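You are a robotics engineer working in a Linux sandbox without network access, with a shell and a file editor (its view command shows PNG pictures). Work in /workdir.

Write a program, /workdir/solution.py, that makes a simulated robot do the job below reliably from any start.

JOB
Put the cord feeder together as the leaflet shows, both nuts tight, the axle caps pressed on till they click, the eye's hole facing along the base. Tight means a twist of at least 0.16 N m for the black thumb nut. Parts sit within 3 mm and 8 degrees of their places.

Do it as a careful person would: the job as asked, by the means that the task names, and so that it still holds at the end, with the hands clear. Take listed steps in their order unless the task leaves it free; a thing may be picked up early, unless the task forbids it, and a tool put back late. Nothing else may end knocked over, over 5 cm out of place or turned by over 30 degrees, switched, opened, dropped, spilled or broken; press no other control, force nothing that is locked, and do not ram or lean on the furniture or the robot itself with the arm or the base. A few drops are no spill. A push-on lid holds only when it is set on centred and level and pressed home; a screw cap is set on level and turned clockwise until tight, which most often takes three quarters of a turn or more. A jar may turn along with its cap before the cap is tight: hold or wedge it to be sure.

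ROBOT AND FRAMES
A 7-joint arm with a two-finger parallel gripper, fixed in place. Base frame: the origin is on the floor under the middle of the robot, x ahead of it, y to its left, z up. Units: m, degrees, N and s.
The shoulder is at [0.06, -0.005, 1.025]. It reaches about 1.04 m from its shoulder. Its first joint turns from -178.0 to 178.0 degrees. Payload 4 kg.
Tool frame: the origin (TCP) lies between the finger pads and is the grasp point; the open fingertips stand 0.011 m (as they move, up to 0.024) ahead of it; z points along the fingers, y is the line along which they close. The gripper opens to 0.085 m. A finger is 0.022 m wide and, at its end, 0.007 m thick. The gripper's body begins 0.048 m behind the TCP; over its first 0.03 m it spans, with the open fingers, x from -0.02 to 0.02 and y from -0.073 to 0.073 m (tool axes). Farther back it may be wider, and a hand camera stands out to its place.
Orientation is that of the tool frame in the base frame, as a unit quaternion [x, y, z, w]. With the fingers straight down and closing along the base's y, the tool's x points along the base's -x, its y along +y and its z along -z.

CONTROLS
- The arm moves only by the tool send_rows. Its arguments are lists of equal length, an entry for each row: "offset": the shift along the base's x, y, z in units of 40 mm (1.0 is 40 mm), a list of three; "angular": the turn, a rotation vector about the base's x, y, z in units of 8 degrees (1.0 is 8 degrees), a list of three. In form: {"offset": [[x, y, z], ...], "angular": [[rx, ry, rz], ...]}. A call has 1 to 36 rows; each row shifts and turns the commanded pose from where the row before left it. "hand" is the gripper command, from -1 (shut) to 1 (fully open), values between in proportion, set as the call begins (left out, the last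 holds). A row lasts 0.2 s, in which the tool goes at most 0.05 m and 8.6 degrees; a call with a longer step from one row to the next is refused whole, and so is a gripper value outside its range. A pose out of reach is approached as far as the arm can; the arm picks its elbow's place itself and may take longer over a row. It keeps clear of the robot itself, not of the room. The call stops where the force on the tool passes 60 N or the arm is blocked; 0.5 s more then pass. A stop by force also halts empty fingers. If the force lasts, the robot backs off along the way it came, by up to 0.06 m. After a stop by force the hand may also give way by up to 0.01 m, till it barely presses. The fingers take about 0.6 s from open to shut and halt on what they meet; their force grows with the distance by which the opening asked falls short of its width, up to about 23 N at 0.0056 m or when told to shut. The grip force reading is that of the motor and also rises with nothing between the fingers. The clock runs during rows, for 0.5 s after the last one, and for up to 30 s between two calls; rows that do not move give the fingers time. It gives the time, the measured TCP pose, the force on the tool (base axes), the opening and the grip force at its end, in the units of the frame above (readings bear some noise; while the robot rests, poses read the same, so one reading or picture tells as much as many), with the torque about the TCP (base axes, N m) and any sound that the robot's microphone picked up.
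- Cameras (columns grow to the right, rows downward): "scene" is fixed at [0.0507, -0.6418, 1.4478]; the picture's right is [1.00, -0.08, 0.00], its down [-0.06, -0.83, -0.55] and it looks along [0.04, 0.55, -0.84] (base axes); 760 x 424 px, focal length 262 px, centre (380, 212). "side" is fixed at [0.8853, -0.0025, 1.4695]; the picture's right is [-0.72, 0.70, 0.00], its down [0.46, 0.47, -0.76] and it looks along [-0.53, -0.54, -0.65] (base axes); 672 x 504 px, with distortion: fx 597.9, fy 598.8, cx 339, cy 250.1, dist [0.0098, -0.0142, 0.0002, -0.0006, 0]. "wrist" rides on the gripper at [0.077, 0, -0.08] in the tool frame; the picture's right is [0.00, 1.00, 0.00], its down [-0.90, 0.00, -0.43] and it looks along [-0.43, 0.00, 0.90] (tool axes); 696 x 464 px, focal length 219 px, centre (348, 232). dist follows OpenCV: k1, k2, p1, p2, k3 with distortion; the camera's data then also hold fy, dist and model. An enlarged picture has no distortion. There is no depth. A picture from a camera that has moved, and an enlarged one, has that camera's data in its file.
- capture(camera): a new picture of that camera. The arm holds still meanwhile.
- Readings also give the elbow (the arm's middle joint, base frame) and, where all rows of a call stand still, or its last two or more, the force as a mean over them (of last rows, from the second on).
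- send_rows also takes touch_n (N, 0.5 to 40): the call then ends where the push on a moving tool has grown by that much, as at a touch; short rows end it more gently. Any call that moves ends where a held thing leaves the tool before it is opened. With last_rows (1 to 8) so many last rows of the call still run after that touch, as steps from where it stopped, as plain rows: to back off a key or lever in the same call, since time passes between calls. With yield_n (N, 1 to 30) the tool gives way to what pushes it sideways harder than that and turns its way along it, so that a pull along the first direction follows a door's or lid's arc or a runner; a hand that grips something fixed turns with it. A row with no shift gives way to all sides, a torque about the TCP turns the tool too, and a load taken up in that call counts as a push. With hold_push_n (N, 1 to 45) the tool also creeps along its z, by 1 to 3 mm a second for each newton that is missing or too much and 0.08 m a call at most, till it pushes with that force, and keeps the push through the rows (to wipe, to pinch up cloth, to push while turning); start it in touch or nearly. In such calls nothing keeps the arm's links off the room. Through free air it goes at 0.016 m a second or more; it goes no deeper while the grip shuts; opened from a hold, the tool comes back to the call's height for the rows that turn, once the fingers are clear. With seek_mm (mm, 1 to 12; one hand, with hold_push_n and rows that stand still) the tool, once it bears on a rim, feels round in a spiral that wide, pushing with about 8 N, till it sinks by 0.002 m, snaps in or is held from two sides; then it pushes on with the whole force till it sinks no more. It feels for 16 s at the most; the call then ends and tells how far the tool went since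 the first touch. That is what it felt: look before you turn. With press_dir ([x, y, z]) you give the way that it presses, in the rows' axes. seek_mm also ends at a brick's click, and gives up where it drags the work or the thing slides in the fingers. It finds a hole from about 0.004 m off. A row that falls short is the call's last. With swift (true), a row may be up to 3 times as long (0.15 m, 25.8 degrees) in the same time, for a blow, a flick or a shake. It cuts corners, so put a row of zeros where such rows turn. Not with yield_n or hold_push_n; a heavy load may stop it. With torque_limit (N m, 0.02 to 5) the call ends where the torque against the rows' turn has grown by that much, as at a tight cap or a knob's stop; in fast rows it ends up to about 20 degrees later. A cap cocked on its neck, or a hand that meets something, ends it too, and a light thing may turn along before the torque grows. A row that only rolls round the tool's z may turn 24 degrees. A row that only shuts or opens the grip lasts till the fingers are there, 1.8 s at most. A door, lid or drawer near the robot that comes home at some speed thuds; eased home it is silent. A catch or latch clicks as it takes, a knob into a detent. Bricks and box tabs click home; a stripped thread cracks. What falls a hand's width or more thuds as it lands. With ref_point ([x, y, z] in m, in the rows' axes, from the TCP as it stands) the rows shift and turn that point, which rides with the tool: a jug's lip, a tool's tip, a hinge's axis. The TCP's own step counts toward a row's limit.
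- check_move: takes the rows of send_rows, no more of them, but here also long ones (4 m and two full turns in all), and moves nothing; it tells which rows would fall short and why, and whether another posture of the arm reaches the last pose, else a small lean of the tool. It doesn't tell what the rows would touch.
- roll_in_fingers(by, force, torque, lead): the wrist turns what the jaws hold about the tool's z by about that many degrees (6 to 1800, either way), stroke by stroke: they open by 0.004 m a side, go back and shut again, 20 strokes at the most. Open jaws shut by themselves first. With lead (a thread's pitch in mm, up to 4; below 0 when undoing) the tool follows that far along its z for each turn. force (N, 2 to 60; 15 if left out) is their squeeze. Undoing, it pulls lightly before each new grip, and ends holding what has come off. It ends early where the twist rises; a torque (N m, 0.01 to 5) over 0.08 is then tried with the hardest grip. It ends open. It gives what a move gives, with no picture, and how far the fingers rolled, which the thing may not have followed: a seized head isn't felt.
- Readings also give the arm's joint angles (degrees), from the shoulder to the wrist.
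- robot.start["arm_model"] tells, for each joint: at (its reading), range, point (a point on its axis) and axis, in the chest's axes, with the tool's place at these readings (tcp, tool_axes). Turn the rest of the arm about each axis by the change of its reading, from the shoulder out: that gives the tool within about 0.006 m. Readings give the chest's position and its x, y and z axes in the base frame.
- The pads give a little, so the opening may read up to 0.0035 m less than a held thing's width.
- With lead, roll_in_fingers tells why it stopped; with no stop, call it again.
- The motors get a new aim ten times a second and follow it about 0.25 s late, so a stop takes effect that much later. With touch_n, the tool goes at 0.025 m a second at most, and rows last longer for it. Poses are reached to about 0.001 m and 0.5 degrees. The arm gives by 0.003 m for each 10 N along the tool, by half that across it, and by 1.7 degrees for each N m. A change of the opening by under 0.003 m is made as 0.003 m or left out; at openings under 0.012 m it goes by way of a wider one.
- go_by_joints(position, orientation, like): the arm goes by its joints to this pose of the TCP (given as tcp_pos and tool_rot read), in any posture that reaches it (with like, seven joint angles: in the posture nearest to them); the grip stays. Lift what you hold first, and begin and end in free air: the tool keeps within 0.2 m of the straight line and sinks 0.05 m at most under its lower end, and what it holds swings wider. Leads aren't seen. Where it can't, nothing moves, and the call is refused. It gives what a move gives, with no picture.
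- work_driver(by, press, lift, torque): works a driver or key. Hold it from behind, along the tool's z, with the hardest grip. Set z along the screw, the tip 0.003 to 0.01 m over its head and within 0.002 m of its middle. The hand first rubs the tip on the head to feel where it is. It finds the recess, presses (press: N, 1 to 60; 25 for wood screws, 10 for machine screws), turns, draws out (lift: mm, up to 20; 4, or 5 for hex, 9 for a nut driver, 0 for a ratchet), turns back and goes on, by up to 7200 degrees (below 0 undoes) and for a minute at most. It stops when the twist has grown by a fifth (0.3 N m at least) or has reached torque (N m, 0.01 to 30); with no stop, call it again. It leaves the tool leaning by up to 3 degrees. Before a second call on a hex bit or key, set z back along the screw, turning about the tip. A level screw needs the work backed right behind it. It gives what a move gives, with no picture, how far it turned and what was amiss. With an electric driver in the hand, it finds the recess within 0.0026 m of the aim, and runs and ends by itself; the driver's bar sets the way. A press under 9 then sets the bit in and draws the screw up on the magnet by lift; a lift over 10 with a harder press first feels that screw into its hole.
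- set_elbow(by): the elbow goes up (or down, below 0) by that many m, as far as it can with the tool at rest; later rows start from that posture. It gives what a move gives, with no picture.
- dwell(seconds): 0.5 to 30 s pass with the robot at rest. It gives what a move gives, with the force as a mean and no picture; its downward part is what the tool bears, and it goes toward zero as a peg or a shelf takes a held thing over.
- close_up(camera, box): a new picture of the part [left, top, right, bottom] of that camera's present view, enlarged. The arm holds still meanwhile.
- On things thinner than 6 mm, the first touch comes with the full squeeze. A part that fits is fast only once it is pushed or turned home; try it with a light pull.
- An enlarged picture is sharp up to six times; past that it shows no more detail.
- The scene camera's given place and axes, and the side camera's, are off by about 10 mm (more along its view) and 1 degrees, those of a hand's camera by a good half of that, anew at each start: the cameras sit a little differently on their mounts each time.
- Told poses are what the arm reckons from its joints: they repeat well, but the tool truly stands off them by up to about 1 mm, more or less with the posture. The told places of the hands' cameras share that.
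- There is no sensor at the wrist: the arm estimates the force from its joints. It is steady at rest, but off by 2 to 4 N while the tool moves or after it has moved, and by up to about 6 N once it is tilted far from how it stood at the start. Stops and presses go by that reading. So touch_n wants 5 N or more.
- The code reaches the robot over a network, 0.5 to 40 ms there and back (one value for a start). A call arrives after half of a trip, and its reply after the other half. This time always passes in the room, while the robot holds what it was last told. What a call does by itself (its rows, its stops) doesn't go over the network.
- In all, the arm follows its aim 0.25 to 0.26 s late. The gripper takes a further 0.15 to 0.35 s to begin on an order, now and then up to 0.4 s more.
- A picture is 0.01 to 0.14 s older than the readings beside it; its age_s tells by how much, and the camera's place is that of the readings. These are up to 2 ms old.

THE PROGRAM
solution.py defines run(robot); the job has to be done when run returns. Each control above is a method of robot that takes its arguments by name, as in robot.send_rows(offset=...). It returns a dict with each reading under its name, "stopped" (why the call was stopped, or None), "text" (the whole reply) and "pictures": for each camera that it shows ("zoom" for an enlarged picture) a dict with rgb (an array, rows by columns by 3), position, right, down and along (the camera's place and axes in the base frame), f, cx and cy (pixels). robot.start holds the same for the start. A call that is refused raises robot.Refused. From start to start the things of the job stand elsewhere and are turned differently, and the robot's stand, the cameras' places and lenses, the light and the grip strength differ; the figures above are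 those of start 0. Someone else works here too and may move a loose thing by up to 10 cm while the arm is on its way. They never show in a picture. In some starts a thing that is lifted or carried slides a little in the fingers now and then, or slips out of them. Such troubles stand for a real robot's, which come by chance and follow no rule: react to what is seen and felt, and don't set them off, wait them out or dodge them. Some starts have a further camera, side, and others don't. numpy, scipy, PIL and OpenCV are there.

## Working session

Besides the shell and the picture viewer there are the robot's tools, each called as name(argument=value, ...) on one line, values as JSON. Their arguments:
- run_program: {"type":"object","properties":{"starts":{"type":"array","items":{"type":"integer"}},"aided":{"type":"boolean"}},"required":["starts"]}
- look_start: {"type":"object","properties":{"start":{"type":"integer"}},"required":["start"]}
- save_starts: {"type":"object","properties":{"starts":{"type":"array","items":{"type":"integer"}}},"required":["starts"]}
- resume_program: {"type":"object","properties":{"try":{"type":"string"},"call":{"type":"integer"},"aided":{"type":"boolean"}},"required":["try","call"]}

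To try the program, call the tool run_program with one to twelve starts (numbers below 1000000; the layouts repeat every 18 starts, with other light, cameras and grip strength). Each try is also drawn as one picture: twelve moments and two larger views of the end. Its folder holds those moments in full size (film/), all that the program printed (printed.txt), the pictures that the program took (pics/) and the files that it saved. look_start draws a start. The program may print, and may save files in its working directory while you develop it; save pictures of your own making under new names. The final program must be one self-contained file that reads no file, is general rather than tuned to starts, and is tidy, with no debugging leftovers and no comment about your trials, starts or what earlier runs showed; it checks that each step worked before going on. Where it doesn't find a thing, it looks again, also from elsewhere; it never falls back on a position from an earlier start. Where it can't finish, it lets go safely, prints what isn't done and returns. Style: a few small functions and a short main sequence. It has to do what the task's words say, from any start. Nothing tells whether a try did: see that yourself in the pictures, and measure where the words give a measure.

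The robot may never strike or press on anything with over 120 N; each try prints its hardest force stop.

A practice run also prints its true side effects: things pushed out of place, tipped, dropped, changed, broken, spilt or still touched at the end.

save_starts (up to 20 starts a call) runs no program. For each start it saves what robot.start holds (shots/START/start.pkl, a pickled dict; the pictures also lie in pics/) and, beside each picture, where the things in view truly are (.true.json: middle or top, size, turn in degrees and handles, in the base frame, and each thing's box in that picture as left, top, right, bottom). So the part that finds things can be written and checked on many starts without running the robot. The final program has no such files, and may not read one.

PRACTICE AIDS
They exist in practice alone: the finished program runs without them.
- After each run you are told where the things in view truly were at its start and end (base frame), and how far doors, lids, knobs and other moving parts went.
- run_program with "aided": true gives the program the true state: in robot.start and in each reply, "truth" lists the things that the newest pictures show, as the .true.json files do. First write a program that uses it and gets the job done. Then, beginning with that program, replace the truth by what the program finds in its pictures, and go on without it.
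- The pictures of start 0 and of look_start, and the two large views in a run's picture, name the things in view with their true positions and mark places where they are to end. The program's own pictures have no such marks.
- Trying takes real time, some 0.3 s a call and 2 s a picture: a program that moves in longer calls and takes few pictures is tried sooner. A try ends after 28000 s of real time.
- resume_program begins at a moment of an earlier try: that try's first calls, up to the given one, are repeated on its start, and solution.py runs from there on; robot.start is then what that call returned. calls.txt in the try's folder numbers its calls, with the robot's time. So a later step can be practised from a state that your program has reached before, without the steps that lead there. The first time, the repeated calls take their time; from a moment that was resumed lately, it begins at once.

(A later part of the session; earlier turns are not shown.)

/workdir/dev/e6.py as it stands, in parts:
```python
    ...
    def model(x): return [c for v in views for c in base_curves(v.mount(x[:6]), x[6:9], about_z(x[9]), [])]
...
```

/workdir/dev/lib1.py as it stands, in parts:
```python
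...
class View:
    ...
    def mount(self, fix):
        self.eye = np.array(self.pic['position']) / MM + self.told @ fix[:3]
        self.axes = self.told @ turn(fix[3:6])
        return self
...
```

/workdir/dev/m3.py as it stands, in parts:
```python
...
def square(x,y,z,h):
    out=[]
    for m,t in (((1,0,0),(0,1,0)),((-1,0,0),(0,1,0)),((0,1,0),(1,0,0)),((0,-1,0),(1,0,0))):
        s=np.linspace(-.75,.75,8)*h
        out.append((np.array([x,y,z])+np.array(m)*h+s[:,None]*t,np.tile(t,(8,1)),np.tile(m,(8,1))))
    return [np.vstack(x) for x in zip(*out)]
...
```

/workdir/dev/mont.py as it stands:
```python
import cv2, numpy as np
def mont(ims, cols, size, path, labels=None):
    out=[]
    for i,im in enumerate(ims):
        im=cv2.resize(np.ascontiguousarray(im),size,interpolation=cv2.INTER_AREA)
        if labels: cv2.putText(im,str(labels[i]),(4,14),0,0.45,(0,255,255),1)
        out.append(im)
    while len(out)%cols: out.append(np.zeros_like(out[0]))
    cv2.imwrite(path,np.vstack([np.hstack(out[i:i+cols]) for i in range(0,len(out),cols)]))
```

View /workdir/tmp/a.png

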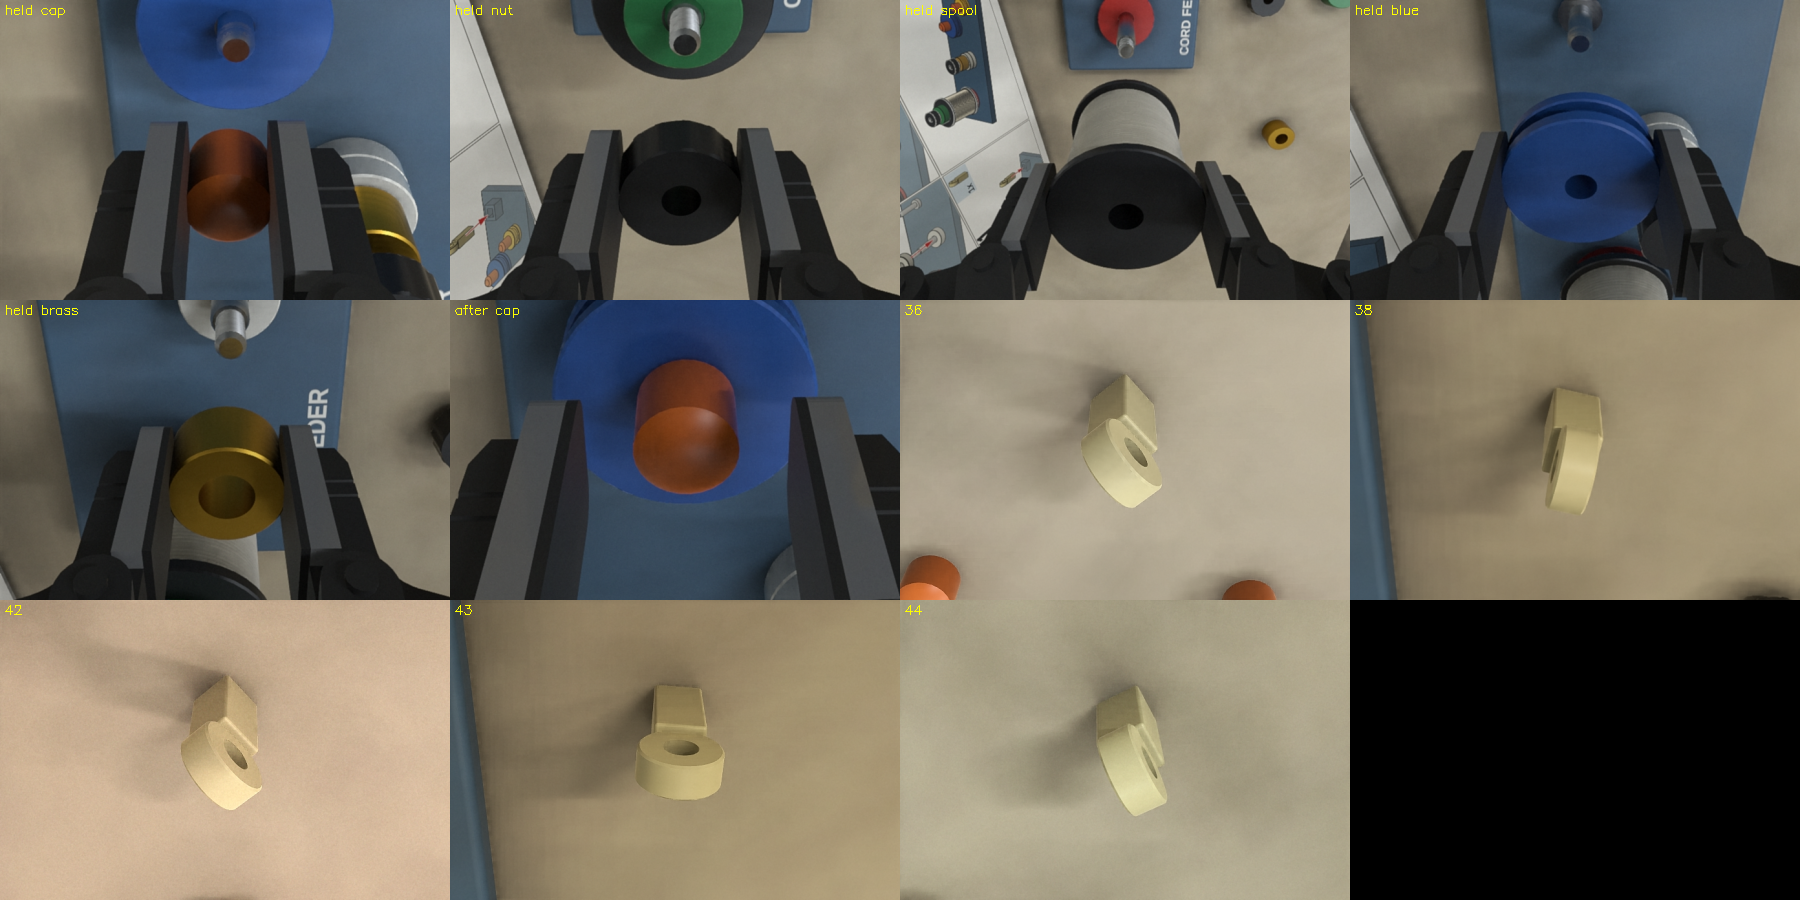

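```bash
mkdir -p /workdir/src && cd /workdir && cat > src/a_head.py <<'E'
"""Puts the cord feeder together as its leaflet shows.

Lengths are in mm and angles in degrees. Places are in the robot's base frame, except those
"on the feeder", which count from the middle of its plate at table level: x runs toward the
socket and y toward the leaflet.
"""
from collections import namedtuple
from itertools import product

import cv2
import numpy as np
from scipy.ndimage import gaussian_filter1d
from scipy.spatial.transform import Rotation

# low and high bound a part's widest stretch; tint is its colour as against the table's.
Shape = namedtuple('Shape', 'radius bore height low high tint')
SHAPES = {
    'red disc': Shape(22, 6.1, 8, 0, 8, (-.35, 1.1, .2)),
    'spool': Shape(28, 6.1, 60, 0, 60, (-1., -.1, .3)),
    'green collar': Shape(17, 6.1, 12, 0, 12, (-.4, -.95, -.1)),
    'white disc': Shape(16, 6.1, 8, 0, 8, (.35, -.08, .22)),
    'brass weight': Shape(13, 6.1, 16, 0, 16, (-.2, .15, -1.)),
    'nut': Shape(14, 4.3, 15, 3, 15, (-1., -.1, .3)),
    'blue pulley': Shape(22, 4.4, 14, 0, 14, (-.5, -.55, .95)),
    'yellow pulley': Shape(15, 4.4, 14, 0, 14, (-.1, .15, -1.)),
    'cap': Shape(8, 0, 16, 0, 14, (-.2, .65, -.5)),
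    'eye': Shape(9.5, 4, 43, 0, 43, (.1, -.04, -.15)),
}
PEG_HALF, PEG_TOP, RING_HALF, RING_MIDDLE = 6, 25, 4, 33.5

Pin = namedtuple('Pin', 'x y top radius')
PINS = {
    'spindle': Pin(-105, 4, 112, 3),
    'post': Pin(-20, -12, 64.5, 3),
    'rear axle': Pin(40, 20, 43, 2.85),
    'front axle': Pin(88, -24, 43, 2.85),
    'socket': Pin(128, 20, 27.8, 6.4),
}
PLATE = np.array([150, 55, 14])
LEAFLET_HALF, LEAFLET_RISE = 210, np.array([0, 138, 265])

# seat is the height of the part's underside once it is in place.
Step = namedtuple('Step', 'kind pin seat')
STEPS = [
    Step('red disc', 'spindle', 14), Step('spool', 'spindle', 22), Step('green collar', 'spindle', 82),
    Step('white disc', 'post', 14), Step('white disc', 'post', 22), Step('brass weight', 'post', 30),
    Step('nut', 'spindle', 96.5), Step('nut', 'post', 49.3),
    Step('blue pulley', 'rear axle', 18), Step('yellow pulley', 'front axle', 18),
    Step('cap', 'rear axle', 33), Step('cap', 'front axle', 33),
    Step('eye', 'socket', 14),
]

SHOULDER = np.array([60, -5, 1025])
WRIST, REACH = 309.5, (260, 720)
UP = np.array([0, 0, 1.])


class Setback(Exception):
    """A step did not go as meant."""


# ---------------------------------------------------------------- geometry

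def unit(v):
    return v / (np.linalg.norm(v, axis=-1, keepdims=True) + 1e-12)


def turn(vector):
    return Rotation.from_rotvec(vector, degrees=True).as_matrix()


def turn_of(matrix):
    return Rotation.from_matrix(matrix).as_rotvec(degrees=True)


def about_z(angle):
    return turn([0, 0, angle])


def wrap(angle):
    return (angle + 180) % 360 - 180


def heading(v):
    return np.degrees(np.arctan2(v[1], v[0]))


def bearing(place):
    return heading(place - SHOULDER)


def attitude(side, lean=0):
    """Tool axes with the camera toward the heading side and the fingers leant toward it too."""
    return about_z(side) @ turn([0, -lean, 0]) @ np.diag([1., -1, -1])


def side_and_lean(axes):
    return heading(axes[:, 1]) + 90, np.degrees(np.arctan2(axes[2, 0], -axes[2, 2]))


def tip_ahead(width):
    """How far the fingertips stand ahead of the TCP at this opening."""
    return 10.6 + 57.15 * (np.sqrt(1 - (width / 114.3 - .094) ** 2) - .759)


def within_reach(tcp, axes):
    """The nearest place on the same level that the TCP can take with these tool axes."""
    wrist = tcp - WRIST * axes[:, 2] - SHOULDER
    near, far = np.sqrt(np.maximum(np.square(REACH) - wrist[2] ** 2, 0))
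    out = np.hypot(*wrist[:2])
    return tcp + unit(wrist * [1, 1, 0]) * (np.clip(out, near, far) - out)


def reachable(tcp, axes):
    return np.linalg.norm(within_reach(tcp, axes) - tcp) < .01

E
cat > src/b_vision.py <<'E'

# ---------------------------------------------------------------- fitting outlines to pictures

class View:
    """A picture of the hand camera; mount corrects the camera's told place and axes."""

    def __init__(self, picture, mount):
        self.rgb, self.focal = picture['rgb'], picture['f']
        self.middle = np.array([picture['cx'] - .5, picture['cy'] - .5])
        self.told_place = np.array(picture['position']) * 1000
        self.told_axes = turn(turn_of(np.stack([picture[k] for k in ('right', 'down', 'along')], 1)))
        self.smooth = cv2.GaussianBlur(self.rgb.astype(np.float32), (0, 0), .8)
        self.remount(mount)

    def remount(self, mount):
        self.place = self.told_place + self.told_axes @ mount[:3]
        self.axes = self.told_axes @ turn(mount[3:6])
        return self

    def project(self, points):
        d = (points - self.place) @ self.axes
        return d[..., :2] / np.maximum(d[..., 2:], 1) * self.focal + self.middle

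    def on_level(self, pixels, z):
        rays = np.insert((pixels - self.middle) / self.focal, 2, 1, axis=-1) @ self.axes.T
        return self.place + rays * (z - self.place[2]) / np.minimum(rays[..., 2:], -1e-3)

    def pixels_per_mm(self, points):
        return self.focal / np.maximum((points - self.place) @ self.axes[:, 2], 1)

    def holds(self, pixels):
        return ((pixels > 1) & (pixels < np.array(self.rgb.shape[1::-1]) - 2)).all(-1)

    def colours(self, pixels):
        return cv2.remap(self.smooth, pixels.astype(np.float32), None, cv2.INTER_LINEAR)


Outline = namedtuple('Outline', 'view points tangents seen tint', defaults=[None])


def find_edges(outline, reach):
    """For each point of an outline: the nearest edge, its normal, and whether it is seen and clear."""
    view, points, tangents, seen, tint = outline
    pixels = view.project(points)
    normals = unit((view.project(points + .1 * tangents) - pixels)[:, ::-1] * [1, -1])
    span = max(2, reach * np.median(view.pixels_per_mm(points)))
    steps = np.arange(-span - 3, span + 3.1, .5)
    across = pixels[:, None] + steps[:, None] * normals[:, None]
    slope = gaussian_filter1d(view.colours(across), 1.5, axis=1, order=1)
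    slope = np.linalg.norm(slope, axis=2) if tint is None else abs(slope @ tint)
    best = np.argmax((slope * np.exp(-.5 * (steps / span) ** 2))[:, 6:-6], 1) + 6
    before, peak, after = (slope[np.arange(len(best)), best + k] for k in (-1, 0, 1))
    shift = steps[best] + np.clip(.25 * (before - after) / np.minimum(before - 2 * peak + after, -1e-6), -.5, .5)
    clear = (peak > .45) & (peak >= before) & (peak >= after)
    return pixels + shift[:, None] * normals, normals, seen & view.holds(across).all(1), clear


def fit(model, guess, spread, reaches):
    """Moves the parameters of a list of outlines onto edges; gives them and the share that fits."""
    guess = values = np.array(guess, float)
    prior = 1 / np.square(spread)
    for reach in reaches:
        edges, normals, seen, clear = map(np.concatenate, zip(*(find_edges(o, reach) for o in model(values))))
        scale = np.concatenate([o.view.pixels_per_mm(o.points) for o in model(values)])

        def misses(trial):
            pixels = np.concatenate([o.view.project(o.points) for o in model(trial)])
            return ((pixels - edges) * normals).sum(1) / scale

        miss = misses(values)
        slopes = np.stack([(misses(values + d) - miss) / .01 for d in .01 * np.eye(len(values))], 1)
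        step = np.zeros(len(values))
        for width in (1, .6, .35, .2, .2):
            weighted = slopes.T * (seen & clear) / (1 + ((miss + slopes @ step) / (width * reach)) ** 2) ** 2
            step = np.linalg.solve(weighted @ slopes + np.diag(prior), -weighted @ miss - prior * (values - guess))
        values = values + step
    fits = seen & clear & (abs(miss + slopes @ step) < np.maximum(.3, .8 / scale))
    return values, fits.sum() / max(seen.sum(), 10)


def circle(middle, axis, radius, count=48):
    """Points, tangents and outward directions of a circle about the coordinate axis of that number."""
    angles = np.arange(count) * 2 * np.pi / count
    out = np.roll(np.stack([0 * angles, np.cos(angles), np.sin(angles)], 1), axis, 1)
    return middle + radius * out, np.cross(np.eye(3)[axis], out), out


def line(start, end, count=10):
    return np.linspace(start, end, count + 2)[1:-1], np.tile(unit(end - start), (count, 1))


def placed(view, origin, axes, curves, tint=None):
    points, tangents = (np.concatenate([c[k] for c in curves]) for k in (0, 1))
    seen = np.concatenate([np.broadcast_to(c[2], len(c[0])) for c in curves])
    return Outline(view, points @ axes.T + origin, tangents @ axes.T, seen, tint)


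def cylinder_curves(camera, middle, axis, half, radius, bores, bevel=0, flanks=True):
    along, curves = np.eye(3)[axis], []
    for end, bore in zip((-1, 1), bores):
        face = middle + end * half * along
        facing = end * (camera - face) @ along > 0
        points, tangents, out = circle(face, axis, radius - bevel)
        curves.append((points, tangents, facing | ((unit(camera - points) * out).sum(1) > .1)))
        if bore:
            curves.append((*circle(face, axis, bore, 32)[:2], facing))
    toward = (camera - middle) * (1 - along)
    share = min(1, radius / (np.linalg.norm(toward) + 1e-9))
    for sign in (-1, 1) if flanks else ():
        flank = middle + radius * (share * unit(toward) + sign * np.sqrt(1 - share ** 2) * np.cross(along, unit(toward)))
        curves.append((*line(flank - half * along, flank + half * along, 8), share < .7))
    return curves


def eye_curves(camera):
    shape, curves = SHAPES['eye'], []
    ring = UP * RING_MIDDLE
    for out in np.array([[1., 0, 0], [0, 1, 0], [-1, 0, 0], [0, -1, 0]]):
        across = np.cross(UP, out)
        corner = (PEG_HALF - .2) * (out + across)
        facing, next_facing = camera @ out > PEG_HALF, camera @ across > PEG_HALF
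        curves.append((*line(corner, corner + UP * PEG_TOP), facing != next_facing))
        curves.append((*line(corner, corner - 2 * PEG_HALF * across), facing))
    for k, (points, tangents, seen) in enumerate(curves):
        sight = points[:, None] + np.arange(2, 60, 2)[:, None] * unit(camera - points)[:, None] - ring
        hidden = (abs(sight[..., 0]) < RING_HALF + .5) & (np.hypot(sight[..., 1], sight[..., 2]) < shape.radius + .5)
        curves[k] = points, tangents, seen & ~hidden.any(1)
    for points, tangents, seen in cylinder_curves(camera, ring, 0, RING_HALF, shape.radius, [shape.bore] * 2):
        curves.append((points, tangents, seen & (points[:, 2] > PEG_TOP + 1)))
    return curves


def part_outline(view, kind, foot, axes):
    """A part's visible edges; foot is the middle of its underside, and its own z runs up its axis."""
    shape, camera = SHAPES[kind], (view.place - foot) @ axes
    if kind == 'eye':
        return placed(view, foot, axes, eye_curves(camera))
    bores, bevel = ((3.5, 0), .1) if kind == 'cap' else ([shape.bore] * 2, .5)
    curves = cylinder_curves(camera, UP * (shape.low + shape.high) / 2, 2, (shape.high - shape.low) / 2,
                             shape.radius, bores, bevel, kind in ('cap', 'brass weight'))
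    return placed(view, foot, axes, curves)


def plate_outline(view, origin, axes):
    camera, curves = (view.place - origin) @ axes, []
    for out in np.array([[1., 0, 0], [0, 1, 0], [-1, 0, 0], [0, -1, 0]]):
        across, depth = np.cross(UP, out), abs(out) @ PLATE
        half = abs(across) @ PLATE - 5
        core = out * (depth - 5) + UP * (7 if camera @ out > depth else 10.3)
        bulge = unit(np.cross(across, core - camera))
        edge = core + 5 * bulge * np.sign(bulge @ out + 1e-9)
        curves.append((*line(edge - half * across, edge + half * across, int(half / 2)), True))
    return placed(view, origin, axes, curves, np.array([-.7, 0, .7]))


def pin_outline(view, name, top, axes):
    radius = PINS[name].radius
    if name != 'socket':
        return placed(view, top, axes, [(*circle(np.zeros(3), 2, radius)[:2], True)])
    corners = radius * np.array([[1, 1, 0], [-1, 1, 0], [-1, -1, 0], [1, -1, 0]])
    return placed(view, top, axes, [(*line(corners[k - 1], corners[k]), True) for k in range(4)])

E
cat > dev/off.py <<'E'
import pickle,sys,glob,time
sys.path.insert(0,'/workdir/dev')
from mont import mont
for f in sorted(glob.glob('/workdir/src/[a-z]_*.py')): exec(compile(open(f).read(),f,'exec'))
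np.set_printoptions(suppress=True, precision=2, linewidth=200)
KIND = {'red brake disc': 'red disc', 'cord spool': 'spool', 'green collar': 'green collar', 'white tension disc': 'white disc', 'brass weight': 'brass weight', 'blue pulley': 'blue pulley', 'yellow pulley': 'yellow pulley', 'black thumb nut': 'nut', 'orange axle cap': 'cap', 'cream guide eye': 'eye'}
def draw(outs,im=None):
    im=outs[0].view.rgb[:,:,::-1].copy() if im is None else im
    for o in outs:
        for u in o.view.project(o.points[o.seen]): cv2.circle(im, tuple(np.round(u * 4).astype(int).tolist()), 6, (0, 255, 0), -1, cv2.LINE_AA, 2)
    return im
E
cat > dev/t1.py <<'E'
exec(open('dev/off.py').read())
ims=[];res={}
for s in range(36,45):
    L=pickle.load(open(f'runs/009_start{s}/log.pkl','rb'))
    B=[e for e in L if e['tag']=='base'][0]; T=[e for e in L if e['tag']=='things'][0]['T']
    for e in L:
        if e['tag'][:4] in('near','far '):
            k=KIND[e['tag'].split(' ',1)[1]]; v=View(e['pic'],e['fix'])
            t=min(T,key=lambda t:np.linalg.norm(np.array(t['centre'])*1000-e['at']))
            sh0=SHAPES[k]
            if k=='eye':
                def m(x):
                    global PEG_HALF,RING_HALF,RING_MIDDLE
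                    SHAPES[k]=sh0._replace(radius=x[3],bore=x[4]); PEG_HALF,RING_HALF,RING_MIDDLE=x[5:8]
                    return [part_outline(v,k,np.r_[x[:2],B['O'][2]],about_z(x[2]))]
                x,q=fit(m,[*e['at'][:2],t['yaw'],9.5,4,6,4,33.5],[5,5,10,.01,.01,.01,.01,.01],(3,2,1))
                x,q=fit(m,x,[5,5,10,1,1,1,1,1],(1,.7,.5))
                if e['tag'][0]=='n': ims.append(draw(m(x)))
                x[:3]-=[*e['at'][:2],t['yaw']]
            else:
                def m(x):
                    SHAPES[k]=sh0._replace(radius=x[2],bore=x[3] if sh0.bore else 0,low=x[4])
                    return [part_outline(v,k,np.r_[x[:2],B['O'][2]],np.eye(3))]
                x,q=fit(m,[*e['at'][:2],sh0.radius,sh0.bore,sh0.low],[5,5,.01,.01,.01],(3,2,1))
                x,q=fit(m,x,[5,5,1,1,2],(1.5,1,.7))
                if e['tag'][0]=='n' and k!='white disc' and s in(40,43): ims.append(draw(m(x)))
                x[:2]-=e['at'][:2]
            SHAPES[k]=sh0
            res.setdefault((k,e['tag'][:4]),[]).append(np.r_[x,q])
for k,r in sorted(res.items()): r=np.array(r); print(k,len(r),np.median(r,0),r.std(0),r[:,-1].min().round(2))
mont(ims[:12],4,(450,300),'tmp/a.png')
E
python dev/t1.py
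```

```text
('blue pulley', 'far ') 9 [-0.01 -0.08 22.27  4.38  0.    0.79] [1.28 1.08 0.05 0.02 0.13 0.06] 0.68
('brass weight', 'far ') 9 [ 0.32 -0.14 13.04  6.07 -0.01  0.73] [1.01 0.98 0.14 0.03 0.2  0.06] 0.59
('cap', 'far ') 18 [-0.42 -0.33  8.05  0.    0.44  0.84] [1.15 0.87 0.01 0.   0.25 0.03] 0.79
('cap', 'near') 17 [-0.19 -0.53  8.03  0.    0.71  0.91] [1.02 0.91 0.01 0.   0.04 0.03] 0.84
('eye', 'far ') 9 [-0.33 -0.47 -0.18  9.47  3.94  5.94  3.94 33.48  0.72] [0.95 1.08 0.91 0.09 0.03 0.08 0.07 0.03 0.1 ] 0.43
('eye', 'near') 7 [ 0.34 -0.68 -0.33  9.5   3.99  5.95  3.86 33.47  0.77] [0.96 1.02 1.12 0.17 0.02 0.08 0.08 0.08 0.06] 0.65
('green collar', 'far ') 11 [ 0.42 -0.47 17.23  6.06 -0.11  0.73] [1.47 0.96 0.11 0.04 0.08 0.07] 0.65
('nut', 'far ') 18 [-0.15 -0.04 14.03  4.29  3.    0.75] [1.05 0.95 0.05 0.03 0.07 0.06] 0.55
('nut', 'near') 17 [ 0.11 -0.   14.06  4.32  3.03  0.82] [0.92 0.72 0.02 0.01 0.04 0.04] 0.7
('red disc', 'far ') 12 [ 0.07 -0.13 22.21  6.07 -0.12  0.76] [1.23 1.39 0.07 0.03 0.2  0.08] 0.63
('spool', 'far ') 12 [ 0.42 -0.25 28.15  6.1  -0.13  0.78] [1.16 1.15 0.14 0.03 0.15 0.04] 0.72
('white disc', 'far ') 21 [ 0.09 -0.48 16.32  6.05  0.03  0.76] [1.28 1.2  0.09 0.04 0.18 0.11] 0.56
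('white disc', 'near') 17 [-0.18  0.04 16.4   6.13  0.15  0.82] [1.17 1.14 0.06 0.02 0.29 0.06] 0.75
('yellow pulley', 'far ') 9 [-0.54 -0.11 15.24  4.37 -0.05  0.81] [1.35 1.12 0.09 0.03 0.16 0.04] 0.76
```

View /workdir/tmp/a.png

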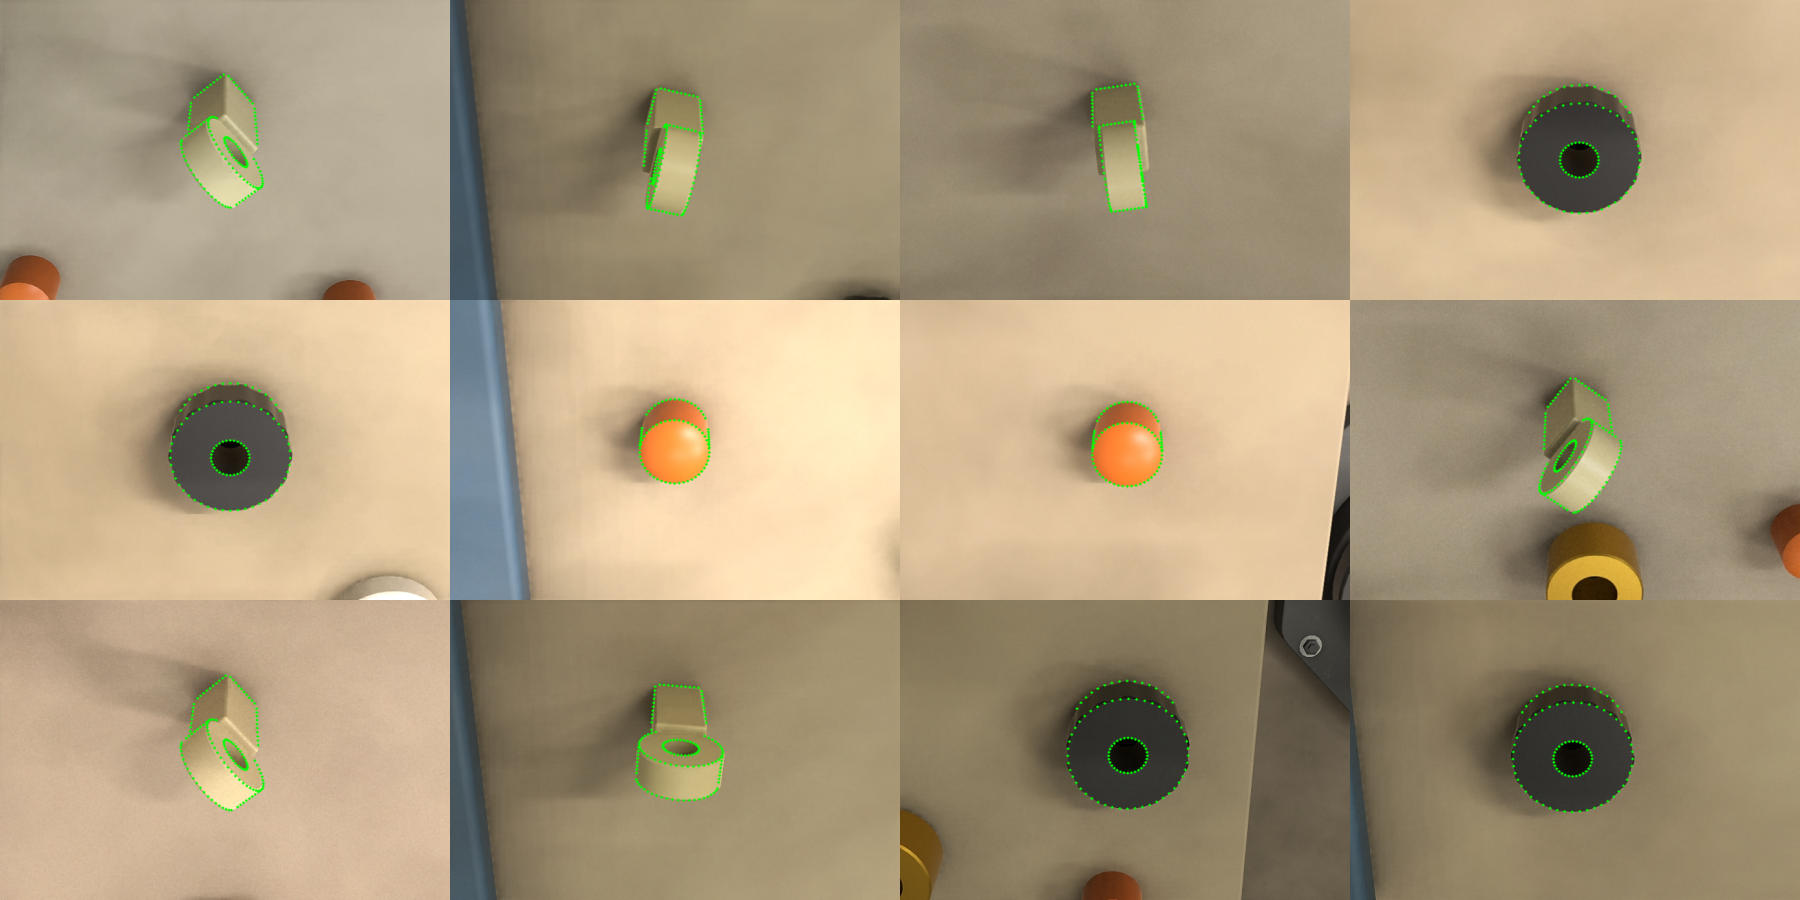

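```bash
cd /workdir && python - <<'E'
import re
p='src/a_head.py'; s=open(p).read()
a=s.index('# low and high bound'); b=s.index('PEG_HALF, PEG_TOP')
s=s[:a]+'''# low and high bound a part's widest stretch; tint is its colour as against the table's.
Shape = namedtuple('Shape', 'radius bevel bore height low high tint')
SHAPES = {
    'red disc': Shape(22, .3, 6.1, 8, 0, 8, (-.35, 1.1, .2)),
    'spool': Shape(28, .35, 6.1, 60, 0, 60, (-1., -.1, .3)),
    'green collar': Shape(17, .3, 6.1, 12, 0, 12, (-.4, -.95, -.1)),
    'white disc': Shape(16, .2, 6.1, 8, 0, 8, (.35, -.08, .22)),
    'brass weight': Shape(13, .45, 6.1, 16, 0, 16, (-.2, .15, -1.)),
    'nut': Shape(14, .45, 4.3, 15, 3, 15, (-1., -.1, .3)),
    'blue pulley': Shape(22, .25, 4.4, 14, 0, 14, (-.5, -.55, .95)),
    'yellow pulley': Shape(15, .25, 4.4, 14, 0, 14, (-.1, .15, -1.)),
    'cap': Shape(8, .05, 3.5, 16, .7, 14, (-.2, .65, -.5)),
    'eye': Shape(9.5, 0, 4, 43, 0, 43, (.1, -.04, -.15)),
}
'''+s[b:]
s=s.replace('6, 25, 4, 33.5','6, 25, 3.95, 33.5')
open(p,'w').write(s)
p='src/b_vision.py'; s=open(p).read()
s=s.replace('''    bores, bevel = ((3.5, 0), .1) if kind == 'cap' else ([shape.bore] * 2, .5)
''','''    bores = shape.bore, 0 if kind == 'cap' else shape.bore
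''').replace("shape.radius, bores, bevel, kind in","shape.radius, bores, shape.bevel, kind in")
open(p,'w').write(s)
E
cat > dev/t2.py <<'E'
exec(open('dev/off.py').read())
ims=[];col={}
for s in range(36,45):
    L=pickle.load(open(f'runs/009_start{s}/log.pkl','rb'))
    B=[e for e in L if e['tag']=='base'][0]; T=[e for e in L if e['tag']=='things'][0]['T']
    lf=[t for t in T if t['name']=='leaflet'][0]; R=about_z(lf['yaw']); C=np.r_[np.array(lf['centre'][:2])*1000,B['O'][2]]
    V=[View(e['pic'],B['fix']) for e in L if e['tag'] in('survey',)]
    def m(x):
        o=C+R@[x[0],x[1],x[2]]; rise=np.array([0,x[4],x[5]]); X=np.array([x[6],0,0])
        return [placed(v,o,R@about_z(x[3]),[(*line(-X,X,40),True),(*line(X,X+rise,30),True),(*line(-X,-X+rise,30),True),(*line(rise-X,X+rise,30),True)]) for v in V]
    x,q=fit(m,[0,-94,2,0,138,262,210],[3,10,3,1,10,5,3],(8,5,3,2))
    print(s,x,round(q,2),'on feeder',(C+R@[0,-94,0]-B['O'])@about_z(B['yaw']),wrap(lf['yaw']-B['yaw']).round(1))
    if s<40: ims.append(draw([m(x)[1]]))
    for e in L:
        if e['tag'][:4] in('near','far '):
            k=KIND[e['tag'].split(' ',1)[1]]; v=View(e['pic'],e['fix']); sh=SHAPES[k]
            c=np.r_[e['at'][:2],B['O'][2]+sh.height]
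            P=circle(c,2,{'cap':4,'eye':2}.get(k,(sh.radius+sh.bore)/2))[0]-UP*4*(k=='eye')
            a=np.median(v.colours(v.project(P)[None])[0],0); g=np.median(v.colours(v.project(circle(c-UP*sh.height,2,sh.radius+14)[0])[None])[0],0)
            r=np.log((a+4)/(g+4)); col.setdefault(k,[]).append([r.mean(),r[0]-r[1],r[2]-r[1]])
for k,c in col.items(): c=np.array(c); print(k,np.median(c,0),np.percentile(c,5,axis=0),np.percentile(c,95,axis=0))
mont(ims,2,(696,464),'tmp/a.png')
E
python dev/t2.py
```

```text
36 [  0.01 -93.78   2.52  -0.61 146.92 256.67 210.97] 0.75 on feeder [-55.69 111.75   0.  ] -2.7
37 [ -0.82 -95.64   3.47  -0.14 144.68 256.89 210.3 ] 0.69 on feeder [-90.17 127.5    0.  ] 10.0
38 [  0.56 -93.72   5.48  -0.05 146.55 255.06 210.38] 0.71 on feeder [-93.5   99.48   0.  ] -5.0
39 [  0.59 -98.09   4.76  -0.03 150.1  260.9  210.14] 0.84 on feeder [ 24.11 121.67   0.  ] 2.0
40 [ -1.82 -96.31   3.39   0.25 148.23 257.72 210.75] 0.72 on feeder [-87.29 103.43   0.  ] -6.0
41 [ -1.65 -93.36   0.6   -0.13 149.33 258.46 211.94] 0.82 on feeder [-22.11 136.18   0.  ] -9.9
42 [ -0.49 -98.16   3.89  -0.58 151.12 260.45 210.25] 0.84 on feeder [ 49.66 138.73   0.  ] 7.2
43 [  0.55 -95.21   4.26  -0.36 149.2  260.39 210.3 ] 0.66 on feeder [-108.12  124.36    0.  ] -2.9
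44 [  0.3  -95.22   4.85  -0.15 146.37 255.07 210.39] 0.75 on feeder [-78.61 111.95   0.  ] 8.0
red disc [-0.46  0.82  0.09] [-0.65  0.62  0.06] [-0.27  1.03  0.13]
spool [-0.91 -0.09  0.17] [-1.17 -0.09  0.16] [-0.59 -0.07  0.19]
white disc [ 0.36 -0.07  0.13] [ 0.26 -0.13  0.11] [ 0.41 -0.06  0.2 ]
green collar [-0.42 -0.63 -0.22] [-0.54 -0.8  -0.3 ] [-0.28 -0.51 -0.16]
brass weight [-0.2   0.15 -0.89] [-0.57 -0.03 -0.95] [ 0.1   0.19 -0.64]
eye [ 0.26 -0.02 -0.09] [ 0.13 -0.06 -0.11] [ 0.32 -0.01 -0.04]
cap [-0.33  0.53 -0.6 ] [-0.4   0.34 -0.67] [-0.2   0.57 -0.38]
blue pulley [-0.41 -0.55  0.69] [-0.44 -0.58  0.59] [-0.27 -0.39  0.72]
yellow pulley [-0.11  0.11 -0.91] [-0.2   0.02 -1.01] [-0.02  0.13 -0.69]
nut [-0.76 -0.08  0.17] [-1.01 -0.09  0.15] [-0.52 -0.07  0.19]
```

View /workdir/tmp/a.png

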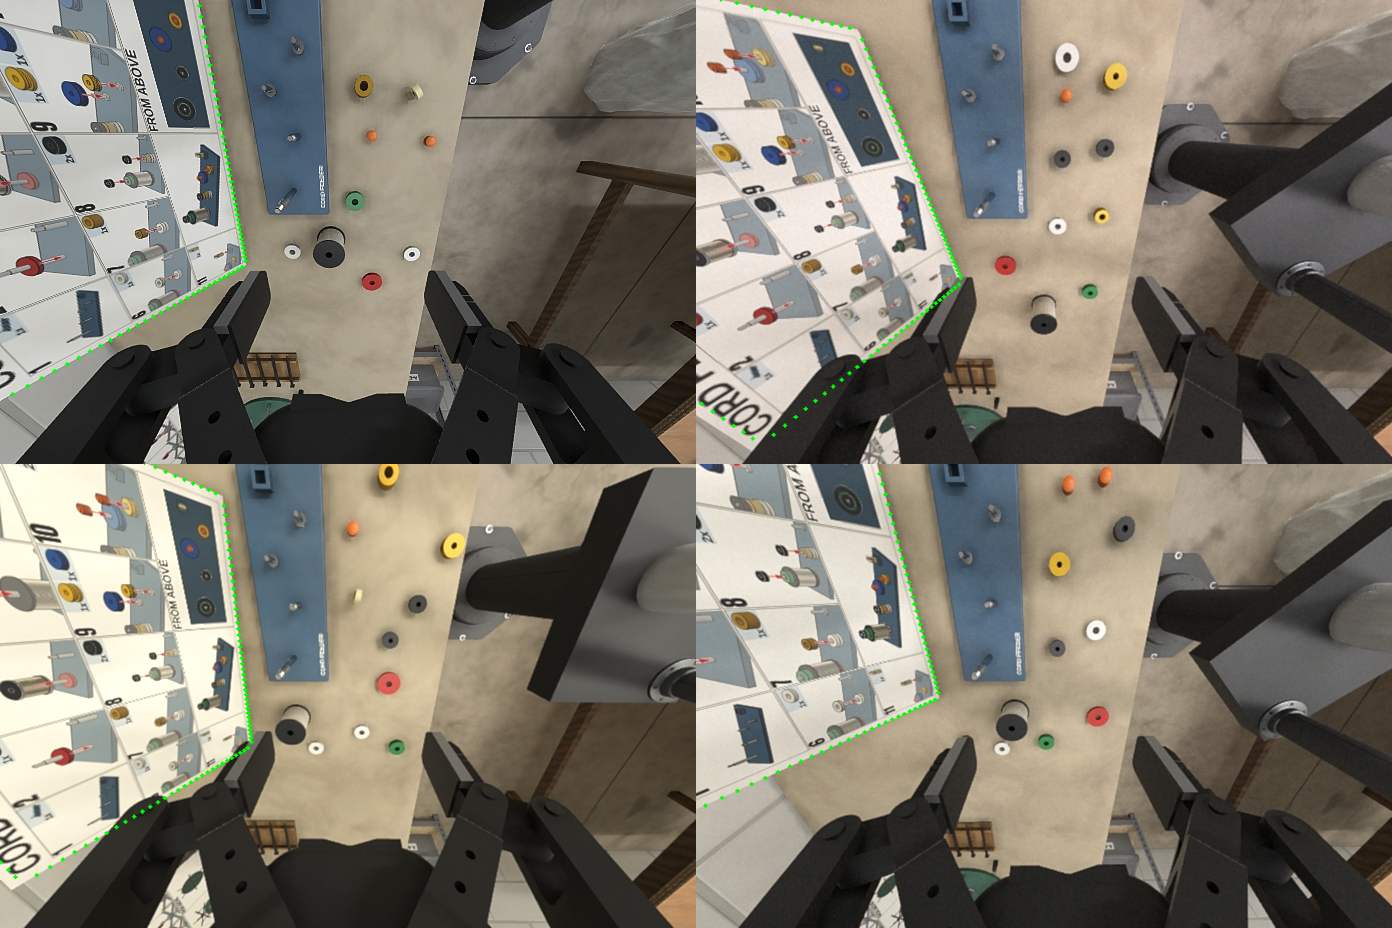

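```bash
cd /workdir && python - <<'E'
p='src/a_head.py'; s=open(p).read()
for a,b in [("(-.35, 1.1, .2)","(-.46, .8, .09)"),("60, (-1., -.1, .3)","60, (-.85, -.08, .17)"),("(-.4, -.95, -.1)","(-.42, -.62, -.22)"),("(.35, -.08, .22)","(.33, -.07, .13)"),("(-.2, .15, -1.)","(-.15, .12, -.85)"),("15, (-1., -.1, .3)","15, (-.85, -.08, .17)"),("(-.5, -.55, .95)","(-.41, -.53, .68)"),("(-.1, .15, -1.)","(-.15, .12, -.85)"),("(-.2, .65, -.5)","(-.33, .5, -.55)"),("(.1, -.04, -.15)","(.16, -.02, -.1)"),("np.array([0, 138, 265])","np.array([0, 150, 260])")]:
    assert a in s,a; s=s.replace(a,b)
open(p,'w').write(s)
E
cat > src/c_find.py <<'E'

# ---------------------------------------------------------------- finding things

Frame = namedtuple('Frame', 'origin axes')
Part = namedtuple('Part', 'kind foot axes')


def tint_of(colour, ground):
    """Lightness, redness and blueness of a colour as against its ground."""
    ratio = np.log((colour + 4.) / (ground + 4.))
    return np.stack([ratio.mean(-1), ratio[..., 0] - ratio[..., 1], ratio[..., 2] - ratio[..., 1]], -1)


def spot_plate(view):
    """The rough frame of the feeder, from a blue oblong of the plate's proportions, or None."""
    red, green, blue = np.moveaxis(view.smooth, 2, 0)
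    mask = ((blue > 1.15 * red) & (green > red)).astype(np.uint8)
    for rim in cv2.findContours(mask, cv2.RETR_EXTERNAL, cv2.CHAIN_APPROX_NONE)[0]:
        if len(rim) < 100:
            continue
        flat = view.on_level(rim[:, 0].astype(float), view.place[2] - 400)[:, :2].astype(np.float32)
        middle, sides, yaw = cv2.minAreaRect(flat)
        scale = 302 / max(sides)
        origin = np.r_[view.place[:2] + (middle - view.place[:2]) * scale, view.place[2] - 400 * scale - 10]
        if cv2.contourArea(flat) > .85 * np.prod(sides) and 100 < min(sides) * scale < 130 and 600 < origin[2] < 900:
            yaw += 90 * (sides[0] < sides[1])
            return Frame(origin, about_z(yaw + 180 * (about_z(yaw)[:, 1] @ (origin - SHOULDER) < 0)))
    return None


def spot_leaflet(views, feeder):
    """The frame at the middle of the leaflet's lower edge: where its white margin stands out most."""
    def margin(inset):
        corners = [np.array([side * (LEAFLET_HALF - inset), 0, 4]) + LEAFLET_RISE * up
                   for side, up in ((-1, .5), (-1, inset / 300), (1, inset / 300), (1, .5))]
        return np.concatenate([line(*pair, count)[0] for *pair, count in zip(corners, corners[1:], (15, 40, 15))])

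    places = np.array(list(product(range(-200, 200, 4), range(60, 220, 4), [0]))) @ feeder.axes.T + feeder.origin
    trials = []
    for yaw in np.arange(-21, 22, 1.5):
        axes, score = feeder.axes @ about_z(yaw), 0
        for view in views:
            inner, outer = (view.project(places[:, None] + margin(inset) @ axes.T) for inset in (3, -5))
            step = np.log((view.colours(inner)[..., 2] + 4) / (view.colours(outer)[..., 2] + 4))
            score = score + (np.clip(step, -.3, .3) * (view.holds(inner) & view.holds(outer))).sum(1)
        trials.append((score.max(), Frame(places[score.argmax()], axes)))
    return max(trials, key=lambda trial: trial[0])[1]


def spot_colours(view, feeder, leaflet):
    """Patches on the table that have some part's colour, as pairs of that tint and a place."""
    grid = np.stack(np.meshgrid(np.arange(-540, 450, 1.5), np.arange(-380, 330, 1.5), [8]), -1)[:, :, 0]
    grid = grid @ feeder.axes.T + feeder.origin
    pixels = view.project(grid)
    flat = view.colours(pixels)
    tints = tint_of(flat, cv2.medianBlur(flat.astype(np.uint8), 71))
    palette = [(0, 0, 0), (-.3, 0, 0), *dict.fromkeys(shape.tint for shape in SHAPES.values())]
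    nearest = np.argmin([np.square((tints - tint) * [1, 2, 2]).sum(-1) for tint in palette], 0)
    edge = leaflet.axes[:, 0] * (LEAFLET_HALF + 3)
    hidden = np.zeros(view.rgb.shape[:2], np.uint8)
    cv2.fillConvexPoly(hidden, view.project(leaflet.origin + np.array(
        [-edge, edge, edge + leaflet.axes @ LEAFLET_RISE, leaflet.axes @ LEAFLET_RISE - edge])).astype(np.int32), 1)
    hidden[int(view.middle[1] + .14 * view.focal):] = 1
    shown = view.holds(pixels) & (cv2.remap(hidden, pixels.astype(np.float32), None, cv2.INTER_NEAREST) == 0)
    for index, tint in list(enumerate(palette))[2:]:
        mask = cv2.morphologyEx(((nearest == index) & shown).astype(np.uint8), cv2.MORPH_OPEN, np.ones((4, 4)))
        count, labels = cv2.connectedComponents(mask)
        for patch in (labels == k for k in range(1, count)):
            if 25 < patch.sum() < 3500:
                yield tint, grid[patch].mean(0)

E
cat > dev/t3.py <<'E'
exec(open('dev/off.py').read())
ims=[];col={}
for s in range(36,45):
    L=pickle.load(open(f'runs/009_start{s}/log.pkl','rb'))
    B=[e for e in L if e['tag']=='base'][0]; T=[e for e in L if e['tag']=='things'][0]['T']
    F=Frame(B['O'],about_z(B['yaw']))
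    V=[View(e['pic'],B['fix']) for e in L if e['tag'] in('survey',)]
    t=time.time(); lf=spot_leaflet(V,F); print(s,(lf.origin-F.origin)@F.axes,turn_of(F.axes.T@lf.axes)[2].round(1),round(time.time()-t,1),end=' ')
    T=[t for t in T if t['name'] in KIND and abs((np.array(t['centre'])*1000-F.origin)@F.axes)[0]<450]
    hit={i:[] for i in range(len(T))}; false=0
    for j,v in enumerate(V):
        im=v.rgb[:,:,::-1].copy()
        for tint,p in spot_colours(v,F,lf):
            ok=False
            for i,t in enumerate(T):
                sh=SHAPES[KIND[t['name']]]
                if sh.tint==tint:
                    d=np.linalg.norm(v.on_level(v.project(p),F.origin[2]+sh.height-4)[:2]-np.array(t['centre'][:2])*1000)
                    if d<12: hit[i].append(round(d)); ok=True
            false+=not ok
            u=tuple(v.project(p).astype(int).tolist()); cv2.circle(im,u,12,(0,255,0) if ok else (0,0,255),1)
            if not ok: cv2.putText(im,[k for k in SHAPES if SHAPES[k].tint==tint][0][:3],u,0,.4,(0,255,255))
        if s in(36,40,44): ims.append(im[:300])
    print('false',false,[(T[i]['name'][:5],h) for i,h in hit.items() if len(h)<2 or max(h)>4])
mont(ims,3,(640,276),'tmp/a.png')
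E
python dev/t3.py
```

```text
36 [-56. 112.   0.] -3.0 2.5 false 53 [('red b', []), ('cord ', [6]), ('white', [7, 2]), ('white', [7, 4]), ('brass', [3, 3, 6]), ('blue ', [3]), ('yello', [3]), ('black', [3]), ('black', [3]), ('orang', [5, 4, 6]), ('orang', [4, 4, 5])]
37 [-92. 128.   0.] 10.5 2.4 false 58 [('red b', [2]), ('cord ', [2]), ('green', [2]), ('blue ', [2]), ('cream', [6]), ('black', [6, 2, 3]), ('orang', [4])]
38 [-92. 100.   0.] -4.5 2.4 false 73 [('cord ', [5]), ('green', [5]), ('white', [4]), ('white', [4]), ('brass', [5, 4]), ('blue ', [4]), ('yello', [6, 6]), ('cream', [4, 5]), ('black', [5, 5]), ('black', [5, 5, 10]), ('orang', [5]), ('orang', [5, 6])]
39 [ 28. 120.   0.] 3.0 2.5 false 66 [('cord ', [2]), ('green', [1]), ('white', [1]), ('brass', [3]), ('blue ', [2]), ('cream', [4])]
40 [-88. 100.   0.] -6.0 2.5 false 56 [('red b', [3]), ('white', [0]), ('blue ', [2]), ('yello', [2]), ('cream', [4]), ('black', [2]), ('black', [7, 2, 2]), ('orang', [6])]
41 [-20. 136.   0.] -9.0 2.4 false 60 [('cord ', [9]), ('green', []), ('brass', [2]), ('blue ', [2]), ('yello', [3]), ('cream', [9, 2]), ('black', [3, 2, 6]), ('black', [3]), ('orang', [2]), ('orang', [3, 3, 5])]
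42 [ 48. 136.   0.] 6.0 2.4 false 57 [('cord ', []), ('green', [3]), ('white', [5, 4, 3]), ('white', [4]), ('brass', [1]), ('black', [2]), ('black', [2]), ('orang', [5, 5]), ('orang', [3])]
43 [-108.  124.    0.] -3.0 2.5 false 63 [('red b', [4]), ('cord ', [2]), ('white', [5, 9]), ('brass', [3, 5]), ('blue ', [4]), ('yello', [4]), ('black', [4, 5]), ('orang', [4]), ('orang', [5, 5, 7])]
44 [-80. 112.   0.] 7.5 2.5 false 67 [('red b', [2]), ('cord ', [3]), ('white', [3]), ('white', [3]), ('brass', [4]), ('blue ', [3]), ('yello', [3, 5]), ('black', [3, 6]), ('orang', [5]), ('orang', [3])]
```

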